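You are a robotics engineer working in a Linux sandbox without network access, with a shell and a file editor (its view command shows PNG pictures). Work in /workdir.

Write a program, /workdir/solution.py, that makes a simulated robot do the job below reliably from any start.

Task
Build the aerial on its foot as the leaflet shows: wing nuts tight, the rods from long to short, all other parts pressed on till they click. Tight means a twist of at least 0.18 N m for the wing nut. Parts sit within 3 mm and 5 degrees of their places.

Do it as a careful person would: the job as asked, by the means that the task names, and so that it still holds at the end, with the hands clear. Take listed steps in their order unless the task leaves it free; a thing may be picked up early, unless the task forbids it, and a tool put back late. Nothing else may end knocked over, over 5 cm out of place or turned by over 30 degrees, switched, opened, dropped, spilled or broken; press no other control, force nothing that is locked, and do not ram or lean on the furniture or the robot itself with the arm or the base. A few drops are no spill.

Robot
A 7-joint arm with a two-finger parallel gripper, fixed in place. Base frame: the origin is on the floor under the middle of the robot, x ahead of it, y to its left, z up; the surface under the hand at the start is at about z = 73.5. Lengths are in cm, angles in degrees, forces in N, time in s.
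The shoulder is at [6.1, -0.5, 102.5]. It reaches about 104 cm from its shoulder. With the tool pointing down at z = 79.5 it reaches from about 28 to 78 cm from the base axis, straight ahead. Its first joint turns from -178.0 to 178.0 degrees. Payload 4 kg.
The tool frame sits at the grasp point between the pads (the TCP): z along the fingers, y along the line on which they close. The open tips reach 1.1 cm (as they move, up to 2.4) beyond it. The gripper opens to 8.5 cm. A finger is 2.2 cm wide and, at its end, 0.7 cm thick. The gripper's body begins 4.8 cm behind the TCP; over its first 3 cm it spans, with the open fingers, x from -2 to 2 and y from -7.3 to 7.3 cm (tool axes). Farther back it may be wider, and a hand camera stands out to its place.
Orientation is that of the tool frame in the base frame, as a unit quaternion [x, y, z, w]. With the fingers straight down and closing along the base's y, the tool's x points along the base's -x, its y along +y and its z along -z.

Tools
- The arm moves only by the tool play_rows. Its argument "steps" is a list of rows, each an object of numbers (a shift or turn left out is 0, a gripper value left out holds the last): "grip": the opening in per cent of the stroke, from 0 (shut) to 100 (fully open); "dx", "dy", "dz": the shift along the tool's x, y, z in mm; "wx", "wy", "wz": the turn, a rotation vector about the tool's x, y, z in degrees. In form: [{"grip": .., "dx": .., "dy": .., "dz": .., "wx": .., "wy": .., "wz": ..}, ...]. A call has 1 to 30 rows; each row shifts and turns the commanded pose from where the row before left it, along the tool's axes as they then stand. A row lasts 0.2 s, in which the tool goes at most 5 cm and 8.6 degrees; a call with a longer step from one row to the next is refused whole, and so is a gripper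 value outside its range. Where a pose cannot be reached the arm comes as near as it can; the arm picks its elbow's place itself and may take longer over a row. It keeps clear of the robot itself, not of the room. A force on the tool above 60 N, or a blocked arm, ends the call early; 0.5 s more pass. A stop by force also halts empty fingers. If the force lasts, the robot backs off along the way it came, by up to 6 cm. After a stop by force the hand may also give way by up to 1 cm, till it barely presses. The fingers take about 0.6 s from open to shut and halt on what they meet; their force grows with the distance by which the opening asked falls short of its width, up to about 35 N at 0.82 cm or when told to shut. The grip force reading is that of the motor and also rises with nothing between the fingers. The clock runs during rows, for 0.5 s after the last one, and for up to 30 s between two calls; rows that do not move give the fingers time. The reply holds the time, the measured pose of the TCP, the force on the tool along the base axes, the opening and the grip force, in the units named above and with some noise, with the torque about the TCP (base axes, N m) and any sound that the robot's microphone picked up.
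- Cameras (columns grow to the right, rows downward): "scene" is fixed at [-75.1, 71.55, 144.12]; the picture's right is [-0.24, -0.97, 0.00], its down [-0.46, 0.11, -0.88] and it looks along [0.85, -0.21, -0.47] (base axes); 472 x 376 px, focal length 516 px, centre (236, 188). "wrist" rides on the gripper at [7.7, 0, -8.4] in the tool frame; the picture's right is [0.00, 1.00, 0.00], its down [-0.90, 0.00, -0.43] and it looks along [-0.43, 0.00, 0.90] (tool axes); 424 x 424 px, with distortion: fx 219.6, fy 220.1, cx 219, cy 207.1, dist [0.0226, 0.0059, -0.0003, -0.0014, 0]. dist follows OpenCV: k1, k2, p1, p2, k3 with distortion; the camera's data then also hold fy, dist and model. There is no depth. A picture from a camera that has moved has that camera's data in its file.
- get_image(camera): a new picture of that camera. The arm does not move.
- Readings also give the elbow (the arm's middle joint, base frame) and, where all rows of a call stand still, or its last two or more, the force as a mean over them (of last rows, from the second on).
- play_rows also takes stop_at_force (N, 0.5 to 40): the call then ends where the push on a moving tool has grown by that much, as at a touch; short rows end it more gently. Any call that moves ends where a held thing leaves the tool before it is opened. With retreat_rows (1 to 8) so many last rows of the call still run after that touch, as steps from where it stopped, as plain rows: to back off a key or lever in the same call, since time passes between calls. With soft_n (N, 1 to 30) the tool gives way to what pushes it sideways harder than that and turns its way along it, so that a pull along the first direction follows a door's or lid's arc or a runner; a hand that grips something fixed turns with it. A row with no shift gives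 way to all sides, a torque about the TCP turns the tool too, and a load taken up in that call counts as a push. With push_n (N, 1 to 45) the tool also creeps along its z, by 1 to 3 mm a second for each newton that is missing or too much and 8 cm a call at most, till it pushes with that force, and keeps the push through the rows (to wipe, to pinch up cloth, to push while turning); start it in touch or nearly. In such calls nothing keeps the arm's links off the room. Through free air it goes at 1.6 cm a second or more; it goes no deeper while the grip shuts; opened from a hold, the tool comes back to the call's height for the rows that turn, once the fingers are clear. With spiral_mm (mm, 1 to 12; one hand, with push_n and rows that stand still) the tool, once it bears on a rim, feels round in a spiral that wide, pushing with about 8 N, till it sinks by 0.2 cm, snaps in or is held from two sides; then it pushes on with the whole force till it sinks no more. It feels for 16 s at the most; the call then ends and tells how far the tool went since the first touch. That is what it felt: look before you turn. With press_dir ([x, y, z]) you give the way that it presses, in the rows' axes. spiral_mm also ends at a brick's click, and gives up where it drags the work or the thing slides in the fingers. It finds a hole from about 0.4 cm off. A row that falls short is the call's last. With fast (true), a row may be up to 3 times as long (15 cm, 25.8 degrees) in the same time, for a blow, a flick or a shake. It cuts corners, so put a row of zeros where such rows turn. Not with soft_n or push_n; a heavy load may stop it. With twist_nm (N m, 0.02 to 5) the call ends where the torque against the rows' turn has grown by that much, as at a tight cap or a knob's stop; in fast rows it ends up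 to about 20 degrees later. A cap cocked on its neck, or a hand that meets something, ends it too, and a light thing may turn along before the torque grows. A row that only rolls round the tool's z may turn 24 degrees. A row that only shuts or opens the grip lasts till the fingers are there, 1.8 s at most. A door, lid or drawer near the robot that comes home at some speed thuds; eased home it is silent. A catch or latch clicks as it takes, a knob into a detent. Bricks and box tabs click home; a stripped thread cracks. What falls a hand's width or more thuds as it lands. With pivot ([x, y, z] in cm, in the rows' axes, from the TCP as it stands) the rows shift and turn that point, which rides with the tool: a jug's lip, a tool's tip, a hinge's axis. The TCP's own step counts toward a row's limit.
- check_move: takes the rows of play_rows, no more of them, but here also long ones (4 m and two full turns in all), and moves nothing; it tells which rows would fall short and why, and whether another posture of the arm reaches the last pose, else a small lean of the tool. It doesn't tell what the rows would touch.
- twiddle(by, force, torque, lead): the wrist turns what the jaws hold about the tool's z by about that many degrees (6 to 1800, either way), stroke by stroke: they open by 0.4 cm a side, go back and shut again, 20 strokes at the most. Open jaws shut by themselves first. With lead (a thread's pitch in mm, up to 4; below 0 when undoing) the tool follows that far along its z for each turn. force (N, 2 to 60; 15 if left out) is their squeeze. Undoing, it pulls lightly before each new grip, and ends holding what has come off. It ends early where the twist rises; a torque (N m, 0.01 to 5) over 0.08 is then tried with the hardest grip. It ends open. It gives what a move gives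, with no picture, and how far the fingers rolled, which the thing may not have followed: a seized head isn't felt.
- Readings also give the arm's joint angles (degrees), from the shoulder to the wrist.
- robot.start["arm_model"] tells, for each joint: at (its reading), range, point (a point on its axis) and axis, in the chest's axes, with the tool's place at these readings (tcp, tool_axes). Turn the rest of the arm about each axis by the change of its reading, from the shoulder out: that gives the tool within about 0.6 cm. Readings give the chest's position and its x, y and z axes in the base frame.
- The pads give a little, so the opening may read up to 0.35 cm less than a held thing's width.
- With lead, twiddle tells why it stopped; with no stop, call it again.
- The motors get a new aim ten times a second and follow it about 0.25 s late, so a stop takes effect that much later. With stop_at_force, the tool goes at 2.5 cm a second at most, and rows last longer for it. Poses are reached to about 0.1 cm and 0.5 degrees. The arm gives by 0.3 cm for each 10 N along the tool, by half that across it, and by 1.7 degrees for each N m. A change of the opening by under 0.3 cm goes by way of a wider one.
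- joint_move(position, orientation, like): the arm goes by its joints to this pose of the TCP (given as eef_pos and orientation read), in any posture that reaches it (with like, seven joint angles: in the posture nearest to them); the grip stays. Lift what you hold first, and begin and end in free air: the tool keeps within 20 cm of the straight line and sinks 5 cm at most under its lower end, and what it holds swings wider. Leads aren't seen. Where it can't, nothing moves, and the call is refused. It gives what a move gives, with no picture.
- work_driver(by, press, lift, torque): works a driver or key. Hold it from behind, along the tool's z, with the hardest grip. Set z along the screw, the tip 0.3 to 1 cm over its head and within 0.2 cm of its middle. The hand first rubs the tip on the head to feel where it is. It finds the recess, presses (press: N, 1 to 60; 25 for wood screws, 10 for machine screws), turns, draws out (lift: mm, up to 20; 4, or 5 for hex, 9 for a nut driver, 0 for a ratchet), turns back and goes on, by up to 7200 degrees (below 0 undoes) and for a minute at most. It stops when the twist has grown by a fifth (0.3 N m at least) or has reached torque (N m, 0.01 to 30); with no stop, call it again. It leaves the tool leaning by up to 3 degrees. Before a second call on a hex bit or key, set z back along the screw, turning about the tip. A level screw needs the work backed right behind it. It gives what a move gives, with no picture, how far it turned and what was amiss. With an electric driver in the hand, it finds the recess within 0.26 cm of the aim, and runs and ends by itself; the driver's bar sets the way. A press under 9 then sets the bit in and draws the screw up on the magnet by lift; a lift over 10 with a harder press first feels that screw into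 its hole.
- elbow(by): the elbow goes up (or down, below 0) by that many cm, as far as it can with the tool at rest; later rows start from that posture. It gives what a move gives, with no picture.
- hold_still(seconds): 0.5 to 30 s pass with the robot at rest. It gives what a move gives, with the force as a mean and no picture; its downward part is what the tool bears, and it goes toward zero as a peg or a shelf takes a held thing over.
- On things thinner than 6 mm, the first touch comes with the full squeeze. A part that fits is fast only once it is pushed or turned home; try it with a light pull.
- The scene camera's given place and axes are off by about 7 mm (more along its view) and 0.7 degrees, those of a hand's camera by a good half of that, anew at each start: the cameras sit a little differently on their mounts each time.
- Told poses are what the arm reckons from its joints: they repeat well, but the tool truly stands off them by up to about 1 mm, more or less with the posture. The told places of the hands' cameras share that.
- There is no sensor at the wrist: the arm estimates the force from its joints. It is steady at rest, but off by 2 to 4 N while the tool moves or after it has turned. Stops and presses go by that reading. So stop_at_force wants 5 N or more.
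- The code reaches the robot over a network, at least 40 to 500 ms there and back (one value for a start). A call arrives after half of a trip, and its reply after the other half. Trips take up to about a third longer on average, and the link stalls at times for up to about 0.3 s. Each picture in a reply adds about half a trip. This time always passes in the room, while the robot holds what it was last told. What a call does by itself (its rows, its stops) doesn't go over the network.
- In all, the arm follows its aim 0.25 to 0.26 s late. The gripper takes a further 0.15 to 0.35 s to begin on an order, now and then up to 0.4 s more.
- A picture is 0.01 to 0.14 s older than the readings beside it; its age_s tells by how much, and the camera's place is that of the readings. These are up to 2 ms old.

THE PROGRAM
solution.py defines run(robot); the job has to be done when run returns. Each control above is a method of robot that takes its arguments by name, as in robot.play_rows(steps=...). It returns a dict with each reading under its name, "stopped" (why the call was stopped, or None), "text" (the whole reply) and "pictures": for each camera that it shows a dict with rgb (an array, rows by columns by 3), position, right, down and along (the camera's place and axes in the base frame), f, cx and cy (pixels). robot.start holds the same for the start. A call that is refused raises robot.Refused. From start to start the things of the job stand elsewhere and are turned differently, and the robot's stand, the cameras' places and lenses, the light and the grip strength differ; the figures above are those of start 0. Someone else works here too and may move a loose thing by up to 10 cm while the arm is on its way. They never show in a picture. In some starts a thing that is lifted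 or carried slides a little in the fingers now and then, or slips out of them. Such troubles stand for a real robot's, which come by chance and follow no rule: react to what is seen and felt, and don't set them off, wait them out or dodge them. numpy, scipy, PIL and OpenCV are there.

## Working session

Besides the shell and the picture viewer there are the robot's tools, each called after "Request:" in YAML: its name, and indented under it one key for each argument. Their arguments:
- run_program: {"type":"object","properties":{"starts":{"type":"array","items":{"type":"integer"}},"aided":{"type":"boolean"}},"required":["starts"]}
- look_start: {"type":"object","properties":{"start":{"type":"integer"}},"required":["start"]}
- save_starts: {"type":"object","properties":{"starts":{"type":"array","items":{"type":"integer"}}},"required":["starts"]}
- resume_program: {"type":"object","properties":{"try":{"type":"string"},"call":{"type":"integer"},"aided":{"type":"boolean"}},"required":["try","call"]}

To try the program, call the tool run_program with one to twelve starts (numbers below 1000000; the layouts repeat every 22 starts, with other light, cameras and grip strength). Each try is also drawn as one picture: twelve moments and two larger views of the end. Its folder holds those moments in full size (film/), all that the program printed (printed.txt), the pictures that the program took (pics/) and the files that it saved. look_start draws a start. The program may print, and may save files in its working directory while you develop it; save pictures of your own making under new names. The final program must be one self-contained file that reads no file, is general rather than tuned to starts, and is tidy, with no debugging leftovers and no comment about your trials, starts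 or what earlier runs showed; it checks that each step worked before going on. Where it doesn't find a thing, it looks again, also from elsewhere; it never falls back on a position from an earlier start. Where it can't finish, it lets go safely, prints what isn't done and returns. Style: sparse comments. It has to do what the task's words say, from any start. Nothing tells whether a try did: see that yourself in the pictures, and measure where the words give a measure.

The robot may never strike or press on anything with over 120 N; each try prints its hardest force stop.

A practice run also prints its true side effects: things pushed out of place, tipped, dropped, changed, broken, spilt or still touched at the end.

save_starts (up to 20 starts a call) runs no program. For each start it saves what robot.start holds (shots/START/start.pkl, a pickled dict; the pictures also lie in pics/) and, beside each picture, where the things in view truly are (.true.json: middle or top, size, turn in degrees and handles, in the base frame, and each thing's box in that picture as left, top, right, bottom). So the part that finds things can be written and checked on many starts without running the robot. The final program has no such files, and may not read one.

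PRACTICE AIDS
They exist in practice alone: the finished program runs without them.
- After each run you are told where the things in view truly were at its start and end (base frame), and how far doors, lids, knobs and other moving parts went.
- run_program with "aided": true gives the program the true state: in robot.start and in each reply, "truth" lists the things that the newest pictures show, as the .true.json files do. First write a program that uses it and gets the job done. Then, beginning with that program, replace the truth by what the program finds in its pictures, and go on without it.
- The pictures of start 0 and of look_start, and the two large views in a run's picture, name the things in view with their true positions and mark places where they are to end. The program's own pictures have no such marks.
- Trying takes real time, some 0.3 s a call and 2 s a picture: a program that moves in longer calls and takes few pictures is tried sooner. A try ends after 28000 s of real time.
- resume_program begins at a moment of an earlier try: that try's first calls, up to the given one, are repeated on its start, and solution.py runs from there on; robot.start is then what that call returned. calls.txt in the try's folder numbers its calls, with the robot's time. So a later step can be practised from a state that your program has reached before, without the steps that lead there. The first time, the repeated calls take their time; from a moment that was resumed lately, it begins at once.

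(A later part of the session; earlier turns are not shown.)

```bash
cd /workdir && ls && cat mk.sh && wc -l src/* && grep -n "near" src/*.py | head -60
```

```text
__pycache__
dev
ex
mk.sh
pics
runs
sheet.py
shots
solution.py
src
src_bak_a
src_bak_b
start0
tab.py
v
#!/bin/sh
# ./mk.sh dev [extra.py] | ./mk.sh final
cd /workdir
if [ "$1" = final ]; then cat src/[a-y]_*.py | grep -v '#DEV' > solution.py; else cat src/[a-z]_*.py $2 > solution.py; fi
python3 -m py_compile solution.py && wc -l solution.py
   290 src/a_geo.py
   306 src/b_see.py
   220 src/c_arm.py
   452 src/d_parts.py
   269 src/e_plan.py
   556 src/f_job.py
    62 src/z_dev.py
  2155 total
src/a_geo.py:93:def near(A, B, distance, degrees):
src/a_geo.py:150:    near, far = np.minimum(a, b).max(1), np.maximum(a, b).min(1)
src/a_geo.py:151:    return np.where((near < far) & (far > 0), near, np.inf)
src/b_see.py:151:        """Finds the picture's edge near each point: how far off it is and how clear."""
src/d_parts.py:26:        """T, turned about the part's middle into the nearest way to lie."""
src/d_parts.py:181:        return fit.share < .3 or fit.overall > least and near(T, fit.pose, .3, 5)
src/d_parts.py:253:    def review(self, shot, near):
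src/d_parts.py:254:        """Strikes parts near a point from the record where the shot shows them gone."""
src/d_parts.py:256:            if 0 < norm(part.middle - near) < 17:
src/d_parts.py:312:        """Rows of places near the aerial where a part's anchor may be: behind each blob, and along the boom."""
src/d_parts.py:423:        """The best fit near a guess, resting on level ground unless it clearly leans, and how odd it is."""
src/e_plan.py:157:        if not (arm.reaches(T) and arm.reaches(backed(T, STAND_OFF))) or any(near(T, F, .5, 15) for F in self.failed):
src/e_plan.py:172:        """Whether part and hand get out and up without coming nearer to things than is safe, or than they are."""
src/f_job.py:147:    def views(self, spots, nearest_first=False):
src/f_job.py:148:        """Shots from over these spots, or as near to them as the arm allows, a little different each time."""
src/f_job.py:156:        return self.tour(sorted(eyes, key=lambda eye: nearest_first * norm(eye - arm.pose[:3, 3])))
src/f_job.py:163:        """Searches from four sides for a part, in any pose, near where it was lost."""
src/f_job.py:188:    def glance(self, near):
src/f_job.py:191:        self.bench.review(shot, near)
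src/f_job.py:214:            if not grasp or not near(before, part.pose, .4, 4):
src/f_job.py:220:            if near(arm.pose, short, 1, 7):
src/f_job.py:223:            if not near(arm.pose, above, 12, 25):
src/f_job.py:484:        """Opens and takes the wrist back by a half turn if it is near its stop."""
src/f_job.py:491:        """Starts a nut by its wing tips, then spins it nearly home with its wings loose between the pads."""
```

```bash
cd /workdir && cat src/a_geo.py src/b_see.py
```

```text
"""Builds the television aerial on its foot, by the wrist camera and by touch.

Lengths are in cm, angles in degrees. A pose is a 4x4 matrix; a box is the 4x4
matrix that maps the cube [-1, 1]^3 onto it.
"""
import copy
import functools
import itertools

import cv2
import numpy as np
from numpy.linalg import inv, norm
from scipy.spatial.transform import Rotation

X, Y, Z = np.eye(3)
CUBE = np.array(list(itertools.product((-1., 1.), repeat=3)))


def first(items):
    return items[0]


# ---------------------------------------------------------------- geometry

def pose(place=(0, 0, 0), rotation=(0, 0, 0)):
    T = np.eye(4)
    T[:3, :3] = cv2.Rodrigues(np.radians(np.asarray(rotation, float)))[0]
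    T[:3, 3] = place
    return T


def turn(rotation):
    return pose(rotation=rotation)


def turn_about(point, rotation):
    return pose(point, rotation) @ pose(-point)


def frame(place, y, z):
    x, z = unit(np.cross(y, z)), unit(np.array(z))
    return np.r_[np.c_[x, np.cross(z, x), z, place], [[0, 0, 0, 1]]]


def raised(T, height):
    return pose(height * Z) @ T


def moved_to(T, place):
    T = T.copy()
    T[:3, 3] = place
    return T


def apply(T, points):
    return np.asarray(points) @ T[:3, :3].T + T[:3, 3]


def unit(v):
    return v / np.maximum(norm(v, axis=-1, keepdims=True), 1e-9)


def rotation_of(T):
    return Rotation.from_matrix(T[:3, :3]).as_rotvec(degrees=True)


def angle(a, b):
    return np.degrees(np.arctan2(norm(np.cross(a, b)), np.dot(a, b)))


def swing(a, b):
    """The shortest turn from direction a to direction b, as a rotation vector."""
    return unit(np.cross(a, b)) * angle(a, b)


def upended(up):
    """A turn that makes this direction point up."""
    return turn(swing(up, Z) if up[2] > -1 else 180 * Y)


def bearing(v):
    return np.degrees(np.arctan2(v[1], v[0]))


def wrap(a, period=360):
    return (a + period / 2) % period - period / 2


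def apart(A, B):
    return norm(A[:3, 3] - B[:3, 3]), norm(rotation_of(inv(A) @ B))


def near(A, B, distance, degrees):
    return np.less(apart(A, B), (distance, degrees)).all()


def between(A, B, share):
    T = A @ turn(rotation_of(inv(A) @ B) * share)
    return moved_to(T, A[:3, 3] + (B[:3, 3] - A[:3, 3]) * share)


def stepped(poses, step, degrees=8):
    way = [poses[0]]
    for A, B in zip(poses, poses[1:]):
        count = int(max(np.divide(apart(A, B), (step, degrees)))) + 1
        way += [between(A, B, (i + 1) / count) for i in range(count)]
    return way


def lattice(reach, count, dimensions):
    return np.stack(np.meshgrid(*[np.linspace(-reach, reach, count)] * dimensions), -1).reshape(-1, dimensions)


def box(low, high):
    low, high = np.array(low, float), np.array(high, float)
    return pose((low + high) / 2) @ np.diag([*abs(high - low) / 2, 1])


def bar(a, b, half_x, half_y):
    a, b = np.array(a, float), np.array(b, float)
    return pose((a + b) / 2, swing(Z, b - a)) @ np.diag([half_x, half_y, norm(b - a) / 2, 1])


def joined(groups):
    return np.concatenate([np.zeros((0, 4, 4)), *groups])


def cube(point, half):
    return box(point - half, point + half)[None]


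def bulky(boxes):
    return boxes[norm(boxes[:, :3, :3], axis=1).min(1) > .3]


def corners(boxes):
    return np.vstack([apply(b, CUBE) for b in boxes])


def lowest(boxes):
    return (boxes[:, 2, 3] - abs(boxes[:, 2, :3]).sum(1)).min()


def crossings(eye, points, boxes):
    """Where each line of sight enters each box: 0 at the eye, 1 at the point, inf if never."""
    B = inv(boxes)
    start = (B[:, :3, :3] @ eye + B[:, :3, 3])[:, :, None]
    step = B[:, :3, :3] @ (points - eye).T + 1e-12
    a, b = (-1 - start) / step, (1 - start) / step
    near, far = np.minimum(a, b).max(1), np.maximum(a, b).min(1)
    return np.where((near < far) & (far > 0), near, np.inf)


def gap(these, those, most=3.):
    """The clearance between two sets of boxes, by separating axes."""
    spread = [abs(b[:, :3, :3]).sum(2) for b in (these, those)]
    offset = these[:, None, :3, 3] - those[None, :, :3, 3]
    i, j = np.nonzero((abs(offset) - spread[0][:, None] - spread[1][None]).max(2) < most)
    if not len(i):
        return most
    a, b = these[i, :3, :3].swapaxes(1, 2), those[j, :3, :3].swapaxes(1, 2)
    sides = np.concatenate([a, b], 1)
    mixed = np.cross(unit(a)[:, :, None], unit(b)[:, None]).reshape(-1, 9, 3) + 1e-7
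    axes = unit(np.concatenate([sides, mixed], 1))
    room = abs(axes @ offset[i, j, :, None])[..., 0] - abs(axes @ sides.swapaxes(1, 2)).sum(2)
    return min(room.max(1).min(), most)


# ---------------------------------------------------------------- shapes

def samples(points, along, face1, face2, radius=0., sharp=False):
    """Rows of edge points. Sharp edges show against their own part too."""
    columns = np.broadcast_arrays(points, along, face1, face2)
    return np.hstack([*columns, np.tile([radius, sharp], (len(points), 1))])


def spaced(a, b, step):
    count = max(1, round(norm(b - a) / step))
    return a + (b - a) * ((np.arange(count) + .5) / count)[:, None]


def circle(count, axis=Z):
    t = np.arange(count) * 2 * np.pi / count
    return apply(turn(swing(Z, axis)), np.c_[np.cos(t), np.sin(t), 0 * t])


def block(low, high, step=.4, sharp=False):
    B, edges = box(low, high), []
    for d, a, b in ((X, Y, Z), (Y, Z, X), (Z, X, Y)):
        for m, n in itertools.product((a, -a), (b, -b)):
            edges.append(samples(spaced(*apply(B, [m + n - d, m + n + d]), step), d, m, n, 0, sharp))
    return edges, [B]


def tube(path, radius, step=.6, sharp=False, ends=8):
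    path, edges, solids = np.array(path, float), [], []
    for a, b in zip(path, path[1:]):
        edges += [samples(spaced(a, b, step), unit(b - a), 0, 0, r, sharp) for r in (radius, -radius)]
        solids.append(bar(a, b, .68 * radius, .68 * radius))
    for end, inner in (path[:2], path[:-3:-1]) if ends else ():
        axis = unit(end - inner)
        out = circle(ends, axis)
        edges.append(samples(end + radius * out, np.cross(axis, out), axis, out, 0, sharp))
    return edges, solids


def disc(radius, height, count, sharp=False):
    edges, _ = tube([0 * Z, height * Z], radius, sharp=sharp, ends=count)
    slab = box((-.96 * radius, -.26 * radius, 0), (.96 * radius, .26 * radius, height))
    return edges, [turn(a * Z) @ slab for a in range(0, 180, 30)]


def ring(centre, radius, face=Z, count=10):
    out = circle(count, face)
    return [samples(centre + radius * out, np.cross(face, out), face, face, 0, True)], []


def marks(path, face, step):
    path = np.array(path, float)
    return [samples(spaced(a, b, step), unit(b - a), face, face, 0, True) for a, b in zip(path, path[1:])], []


def patch(x0, y0, x1, y1, z, face=Z, step=.4):
    return marks([(x0, y0, z), (x1, y0, z), (x1, y1, z), (x0, y1, z), (x0, y0, z)], face, step)


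def bores(places, radius, height):
    return [ring((x, y, z), radius, face) for x, y in places for z, face in ((height, Z), (0, -Z))]


def solid(*boxes):
    return [], list(boxes)


class Shape:
    def __init__(self, *pieces):
        self.edges = np.vstack([e for edges, _ in pieces for e in edges])
        self.solids = np.array([b for _, solids in pieces for b in solids])
        self.corners = corners(self.solids)
        self.middle = self.solids[0, :3, 3]


SIDES = (-1, 1)
ROD_AXIS, DISC_HEIGHT, BOARD_THICKNESS = 1.55, 1.65, 1.1
STUDS = [(0, -2.5), (0, 2.5)]
WING = (.72, .21), (1.42, .69), (1.48, 1.76), (.99, 1.76), (.61, .91)
BOOM_CAPS = -22.07, 19.3
BOOM_HOLES = [(u, 0) for u in (-20, -14.2, -8.8, -4.6, -1.1, 1.1, 4.6, 9, 13.4, 17.8)]


def clip_legs(half):
    return [block((-half, s * .8, 0), (half, s * 1.1, .85), .3) for s in SIDES]


def rod_shape(length, ends=8):
    return Shape(block((-.86, -1.41, .88), (.86, 1.41, 2.17), .3), *clip_legs(.86),
                 tube([(0, s * (length / 2 - .04), ROD_AXIS) for s in SIDES], .31, ends=ends))


def loop_path(side):
    t = np.linspace(0, np.pi, 9)
    bend = np.c_[1.4 * np.cos(t), side * (9.2 + 1.4 * np.sin(t)), 1.22 + 0 * t]
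    return [(1.4, side * 2.4, 1.22), *bend, (-1.4, side * 2.4, 1.22)]


BOARD = Shape(block((-43, -19, -BOARD_THICKNESS), (43, 19, 0), 2, True))
FOOT = Shape(disc(6.78, 1., 64), patch(-1.7, -3.4, 1.7, 3.4, 6.6),
             solid(*disc(5.5, DISC_HEIGHT, 0)[1], box((-1, -1, 1), (1, 1, 6)), box((-1.7, -3.4, 5.9), (1.7, 3.4, 6.6))),
             *[tube([(x, y, 6.6), (x, y, 10.8)], .29, .3, True) for x, y in STUDS])
SADDLE = Shape(block((-1.8, -3.5, 0), (1.8, 3.5, .8), sharp=True), *bores(STUDS, .34, .8),
               solid(box((-1.35, -.25, .8), (1.35, .25, 1.5))))
BOOM_BODY = block((-22.07, -.75, 0), (19.93, .75, 1.5), 1.5, True)
BOOM = Shape(BOOM_BODY, *bores(BOOM_HOLES, .3, 1.5), *[patch(u, -.75, u + .63, .75, 1.5) for u in BOOM_CAPS])
FALLEN_BOOM = Shape(BOOM_BODY, *[marks([(u + du, s * .75, z) for z in (0, 1.5)], s * Y, .2)
                                 for u in BOOM_CAPS for du in (0, .63) for s in SIDES])
PLATE = Shape(block((-1.1, -3.5, 0), (1.1, 3.5, .9), sharp=True), *bores(STUDS, .33, .9))
NUT_BODY = solid(box((-.42, -.42, 0), (.42, .42, .95)), box((-.2, -.73, 0), (.2, .73, .1)),
                 *[box((s * 1.04, -.15, .7), (s * 1.45, .15, 1.78)) for s in SIDES])
NUT = Shape(NUT_BODY, *[ring(.95 * Z, r, count=16) for r in (.31, .65)],
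            *[patch(s * 1.04, -.15, s * 1.45, .15, 1.78, step=.2) for s in SIDES])
FALLEN_NUT = Shape(NUT_BODY, *[ring(0 * Z, r, -Z, 16) for r in (.31, .75)],
                   *[marks([(s * x, f * .15, z) for x, z in path], face, .2)
                     for s in SIDES for f in SIDES for path, face in ((WING, f * Y), (WING[:2], -Z))])
DIPOLE = Shape(block((-1.8, -2.3, .85), (1.8, 2.3, 2.5), sharp=True), *clip_legs(1.8),
               patch(-1, -1.5, 1, 1.5, 2.5), *[tube(loop_path(s), .3, ends=0) for s in SIDES])
ROD_GAUGE = Shape(solid(box((-.86, -1.41, 0), (.86, 1.41, 2.17))),
                  tube([(0, s * 12.5, ROD_AXIS) for s in SIDES], .31, .25, ends=0))
BALUN = Shape(block((-.95, -1.45, 0), (.95, 1.45, 2), .3),
              *[patch(s * .27, -.7, s * .55, .7, 2, step=.3) for s in SIDES])
COVER = Shape(block((-1.8, -2.3, 0), (1.8, 2.3, 1.4)), patch(-1.05, -1.55, 1.05, 1.55, 0, -Z))


# ---------------------------------------------------------------- pictures

class Camera:
    """What is learned about the wrist camera: its true seat and the board's colour."""

    def __init__(self):
        self.seat = np.zeros(6)
        self.white = np.array([165., 145., 110.], np.float32)


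def tones(rgb, light):
    """Brightness, blueness and greenness; on the board the last two are 0 in any shade."""
    r, g, b = np.moveaxis(rgb, -1, 0)
    return np.stack([(r + g + b) / 3, b - r, 1.2 * g - .6 * (r + b)], -1) / (light[..., None] + .1)


def blur(image, sigma):
    return cv2.GaussianBlur(image, (0, 0), sigma)


def sample(image, pixels, mode=cv2.INTER_LINEAR):
    pixels = pixels.astype(np.float32)
    return cv2.remap(image, pixels[..., 0], pixels[..., 1], mode, borderMode=cv2.BORDER_REPLICATE)


def told_place(picture):
    return frame(picture['position'], picture['down'], picture['along'])


class Shot:
    def __init__(self, picture, camera, tool, hand, carried=()):
        self.camera, self.tool, self.hand = camera, tool, hand
        self.in_front = tool @ joined([hand, *carried])
        self.focal = np.array([picture['f'], picture.get('fy', picture['f'])])
        self.centre = np.array([picture['cx'], picture['cy']])
        self.size = np.array(picture['rgb'].shape[1::-1])
        K = np.r_[np.c_[np.diag(self.focal), self.centre], [Z]]
        lens = np.array(picture.get('dist', np.zeros(5)), float)
        maps = cv2.initUndistortRectifyMap(K, lens, None, K, tuple(self.size), cv2.CV_32FC1)
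        self.rgb = sample(picture['rgb'].astype(np.float32), np.dstack(maps), cv2.INTER_CUBIC).clip(0)
        self.told, self._grain = told_place(picture), None

    def in_tool_frame(self):
        other = copy.copy(self)
        other.told, other.in_front = inv(self.tool) @ self.told, self.hand
        return other

    @property
    def place(self):
        return self.told @ pose(self.camera.seat[:3], self.camera.seat[3:])

    def project(self, points, place=None):
        q = apply(inv(self.place if place is None else place), points)
        return q[..., :2] / np.maximum(q[..., 2:], .1) * self.focal + self.centre

    def sees(self, points, blockers=()):
        pixels = self.project(points)
        seen = ((pixels > 8) & (pixels < self.size - 9)).all(1)
        boxes = joined([self.in_front, *blockers])
        seen[seen] = (crossings(self.place[:3, 3], points[seen], boxes) > .995).all(0)
        return seen

    def at_height(self, point, z):
        eye = self.place[:3, 3]
        return eye + (point - eye) * (z - eye[2]) / (point[2] - eye[2])

    def from_above(self, z, half, step):
        """Points of the level plane at z round the camera's aim, and the tones seen there."""
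        centre = self.at_height(apply(self.place, Z - .2 * Y), z)
        u, v = np.meshgrid(*[np.arange(-half, half, step)] * 2)
        points = centre + np.stack([u, v, 0 * u], -1)
        rgb = sample(self.rgb, self.project(points)) / self.camera.white
        tone = tones(rgb, rgb.mean(2))
        tone[..., 0] = np.log(rgb.mean(2) + .1)
        return points, tone

    @property
    def grain(self):
        """Edge direction at each pixel, as a doubled angle of length 0 to 1."""
        if self._grain is None:
            rgb = blur(self.rgb, .9) / self.camera.white
            tone = tones(rgb, rgb.mean(2))
            tone[..., 0] = .25 * np.log(rgb.mean(2) + .1)
            gy, gx = np.gradient(tone, axis=(0, 1))
            self._grain = ((gx + 1j * gy) ** 2).sum(2) / ((gx * gx + gy * gy).sum(2) + .035 ** 2)
        return self._grain

    def streaks(self, backdrop, known):
        """The grain in front of one box, smeared, without that of some known boxes."""
        free = np.zeros(self.size[::-1], np.uint8)
        for b in (backdrop, *known, *self.in_front):
            cv2.fillConvexPoly(free, cv2.convexHull(self.project(apply(b, CUBE)).astype(np.int32)), int(b is backdrop))
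        grain = self.grain * cv2.erode(free, np.ones((5, 5)))
        return blur(grain.real, 2) + 1j * blur(grain.imag, 2)

    def follows(self, streaks, lines):
        """How well the streaks run along lines, each given as a row of points."""
        pixels = self.project(lines)
        at = np.clip(np.rint(pixels).astype(int), 0, self.size - 1)
        along = unit(pixels[..., -1, :] - pixels[..., 0, :]) @ (1, -1j)
        inside = (abs(at - pixels) < 1).all(-1)
        return -((streaks[at[..., 1], at[..., 0]] * inside).mean(-1) * along ** 2).real


def on_face(edges):
    """Which edge points belong to tubes or to marks on a face, rather than to corners."""
    return (edges[:, 6:9] == edges[:, 9:12]).all(1)


class Outline:
    """The edge points of a shape that a shot shows, with their pixels and normals."""

    def __init__(self, shape, T, shot, blockers=()):
        e = shape.edges
        eye = apply(inv(T), shot.place[:3, 3])
        ray = eye - e[:, :3]
        end_on, *facing = [(e[:, k:k + 3] * unit(ray)).sum(1) for k in (3, 6, 9)]
        inner = (e[:, 13] > 0) & (np.minimum(*facing) > np.where(on_face(e), .3, .12))
        keep = ((facing[0] * facing[1] < 0) | inner | (e[:, 12] != 0)) & (abs(end_on) < .97)
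        e, ray = e[keep], ray[keep]
        points = e[:, :3] + e[:, 12:13] * unit(np.cross(e[:, 3:6], ray))
        own = crossings(eye, points + .03 * (e[:, 6:9] + e[:, 9:12]), shape.solids).min(0)
        keep = np.where(e[:, 13] > 0, own > 1, np.isinf(own))
        whole = max(keep.sum(), 1)
        keep[keep] = shot.sees(apply(T, points[keep]), blockers)
        self.shot, self.share = shot, keep.sum() / whole
        self.points, e = points[keep], e[keep]
        self.shiny = (e[:, 12] != 0) & (e[:, 13] == 0)
        self.detail, self.crosswise = on_face(e), abs(e[:, 4]) < .5
        self.pixels = shot.project(apply(T, self.points))
        self.along = unit(shot.project(apply(T, self.points + .01 * e[:, 3:6])) - self.pixels)
        self.normals = self.along[:, ::-1] * (-1, 1)

    def matches(self, shifts):
        """How well the whole outline matches the grain after each of these shifts in pixels."""
        at = np.clip(np.rint(self.pixels + shifts[:, None]).astype(int), 0, self.shot.size - 1)
        match = (self.shot.grain[at[..., 1], at[..., 0]] @ (self.normals @ (1, -1j)) ** 2).real
        return match / (len(self.points) + 8)

    def slide(self, reach):
        """The best match within reach, and its shift."""
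        if len(self.points) < 8:
            return -1., np.zeros(2)
        shifts = lattice(reach, 2 * int(reach / 1.5) + 3, 2)
        match = self.matches(shifts)
        return match.max(), shifts[match.argmax()]

    def measure(self, reach):
        """Finds the picture's edge near each point: how far off it is and how clear."""
        if not len(self.points):
            self.offset = self.weight = self.support = np.zeros(0)
            return self
        t = np.arange(-reach - 1.5, reach + 1.6, .5)
        line = self.pixels[:, None] + t[:, None] * self.normals[:, None]
        rgb = np.array([sample(self.shot.rgb, line + s * self.along[:, None], cv2.INTER_CUBIC)
                        for s in (-1, 0, 1)]).clip(0) / self.shot.camera.white
        light = rgb.mean((0, 2, 3))
        tone = tones(rgb, np.where(self.shiny[:, None], rgb.mean(3), light[:, None])) * (.6, 1, 1)
        across = (tone[:, :, 4:] - tone[:, :, :-4]).mean(0)
        step, t = norm(across, axis=2), t[3:-3]
        peak = (step[:, 1:-1] >= step[:, 2:]) & (step[:, 1:-1] >= step[:, :-2])
        k = (step[:, 1:-1] * peak * np.exp(-(t / reach) ** 2)).argmax(1)
        i = np.arange(len(k))
        a, b, c = step[i, k], step[i, k + 1], step[i, k + 2]
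        along = np.mean([tone[2, i, k + j] - tone[0, i, k + j] for j in (1, 3, 5)], 0)
        skew = (along * across[i, k + 1]).sum(1) / (b * b + 1e-9)
        faint = np.where(self.shiny, .025, .055) + .022 / (light + .1)
        self.offset = t[k] + .25 * np.clip((a - c) / np.minimum(a - 2 * b + c, -1e-6), -1, 1)
        self.weight = peak[i, k] * b ** 3 / (b ** 3 + faint ** 3) / (1 + (skew / .45) ** 4)
        self.support = self.weight * np.exp(-.5 * (self.offset / .9) ** 2)
        return self

    def slopes(self, project):
        """How the points move across their edges with each of project's six arguments."""
        base = project(np.zeros(6))
        return np.stack([((project(1e-3 * d) - base) * self.normals).sum(1) * 1e3 for d in np.eye(6)], 1)


def nudged(T, x, pivot):
    """T shifted by x[:3] and turned by x[3:] about the pivot, along the pivot's axes."""
    return pivot @ pose(x[:3], x[3:]) @ inv(pivot) @ T


def robust_step(slopes, offset, weight, x, slack, scale):
    step = np.zeros(len(x))
    for _ in range(5):
        w = weight / (1 + ((offset - slopes @ step) / scale) ** 2)
        step = np.linalg.solve((slopes.T * w) @ slopes + np.diag(slack ** -2.),
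                               slopes.T @ (w * offset) - x / slack ** 2)
    return step


FLAT = np.array([2, 2, .01, .03, .03, 20])
LEVEL = np.array([2, 2, .3, .03, .03, 20])
FREE = np.array([2, 2, .5, 8, 8, 20])


class Fit:
    """Fits a shape to its edges in some shots. slack says how far the guess may be off."""

    def __init__(self, shape, guess, shots, slack=FLAT, blockers=(), reaches=(4, 3, 2, 2), axes=None):
        pivot = moved_to(np.eye(4) if axes is None else axes, apply(guess, shape.middle))
        x, T = np.zeros(6), guess
        for reach in reaches:
            lines = [Outline(shape, T, s, blockers).measure(reach) for s in shots]
            slopes = [o.slopes(lambda d: o.shot.project(apply(nudged(guess, x + d, pivot), o.points)))
                      for o in lines]
            x = x + robust_step(np.vstack(slopes), np.hstack([o.offset for o in lines]),
                                np.hstack([o.weight for o in lines]), x, slack, reach / 4)
            T = nudged(guess, x, pivot)
        self.lines = [Outline(shape, T, s, blockers).measure(2) for s in shots]
        self.pose, self.slack, self.share = T, slack, sum(o.share for o in self.lines)
        support = np.hstack([o.support for o in self.lines])
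        detail, crosswise = np.hstack([(o.detail, o.crosswise) for o in self.lines])
        groups = [g for g in (support[detail], support[~detail]) if len(g) > 7] or [support]
        *both, self.crosswise, self.overall = [g.sum() / (len(g) + 3) for g in (*groups, support[crosswise], support)]
        self.score = np.prod(both) ** (1 / len(both))
        # For choosing between ways to lie: marks that show count in favour, missing ones against.
        self.rank = both[-1] + .5 * (support[detail] - .25).sum() / (detail.sum() + 8)


def slid(shape, T, shot, reach, blockers=()):
    """The match and pose of a shape after its best level shift of up to reach."""
    outline = Outline(shape, T, shot, blockers)
    middle = apply(T, outline.points.mean(0) if len(outline.points) else shape.middle)
    depth = max(apply(inv(shot.place), middle)[2], 5)
    match, shift = outline.slide(reach * shot.focal[0] / depth)
    there = shot.at_height(middle + shot.place[:3, :2] @ (shift / shot.focal * depth), middle[2])
    return match, pose(there - middle) @ T


def lifted(shape, T, shot, height):
    """T, moved up by this height along the shot's line of sight."""
    middle = apply(T, shape.middle)
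    return pose(shot.at_height(middle, middle[2] + height) - middle) @ T


def ranged(shape, T, shots, blockers):
    """T, moved along the first shot's line of sight to where the others see the shape too."""
    poses = [lifted(shape, T, shots[0], height) for height in np.linspace(-2.4, 2.4, 17)] if shots[1:] else [T]
    return max(poses, key=lambda P: sum(max(Outline(shape, P, s, blockers).slide(1)[0], .15) for s in shots)
               - .03 * apart(P, T)[0])


def shifted(shape, T, shots, blockers):
    """The match and pose of a shape after the small shift in space that suits all shots best."""
    for shifts in (lattice(1.5, 11, 3), lattice(.45, 7, 3)):
        middle = apply(T, [shape.middle])
        match = sum(Outline(shape, T, s, blockers).matches(s.project(middle + shifts) - s.project(middle)).clip(.1)
                    for s in shots)
        T = pose(shifts[match.argmax()]) @ T
    return match.max(), T


def calibrate(camera, T, lines):
    """Adjusts the camera's seat till all outlines of one level thing agree on its pose."""
    x, pivot = np.r_[camera.seat, np.zeros(6)], pose(T[:3, 3])
    for scale in (8, 3, 1, .5):
        slopes, offsets = [], []
        for o in lines:
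            points = apply(nudged(T, x[6:], pivot), o.points)
            by_seat = o.slopes(lambda d: o.shot.project(points, o.shot.place @ pose(d[:3], d[3:])))
            by_pose = o.slopes(lambda d: o.shot.project(apply(nudged(T, x[6:] + d, pivot), o.points)))
            slopes.append(np.c_[by_seat, by_pose])
            offsets.append(o.offset + ((o.pixels - o.shot.project(points)) * o.normals).sum(1))
        x = x + robust_step(np.vstack(slopes), np.hstack(offsets), np.hstack([o.weight for o in lines]),
                            x, np.r_[[.4] * 6, FLAT], scale)
        camera.seat = x[:6]
    return nudged(T, x[6:], pivot)


def calibrated_foot(camera, T, shots):
    for _ in range(2):
        fits = [Fit(FOOT, slid(FOOT, T, s, 1.5)[1], [s], LEVEL) for s in shots]
        log('cal', *[f.score for f in fits]) #DEV
        lines = [f.lines[0] for f in fits if f.score > .45]
        if len(lines) < len(shots) - 1:
            raise Trouble('the foot is not seen clearly from all sides')
        T = calibrate(camera, T, lines)
    return T


# Blobs that hint at a part: weights of the three tones, radius, least strength.
BLUE = (0, 1, 0), 2.3, .15
ORANGE = (0, -1, 0), 1.6, .1
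GREEN = (0, 0, 1), 1.1, .06
RED = (0, -.5, -1), .5, .1
BLACK = (-1, .5, 0), 1., .1
HOLE = (-1, 0, 0), .24, .07
PALE = (0, 1, 0), 1.5, .025
STEEL = (0, 1, 0), .55, .02
GREY = (0, 1, 0), 1.2, .008
DISC = (-1, 1, 0), 5.5, .1


def blobs(shot, cue, z):
    """Where a shot shows such blobs, as points at height z."""
    weights, radius, least = cue
    step = min(radius / 2, .4)
    points, tone = shot.from_above(z, 1.2 * (shot.place[2, 3] - z), step)
    smooth = blur(tone @ np.float32(weights), radius / step)
    (yy, yx), (_, xx) = [np.gradient(g * (radius / step) ** 2) for g in np.gradient(smooth)]
    strength = np.sqrt(np.maximum(xx * yy - yx ** 2, 0)) * (xx < 0)
    return points[(strength > least) & (strength == cv2.dilate(strength, np.ones((7, 7))))]
```

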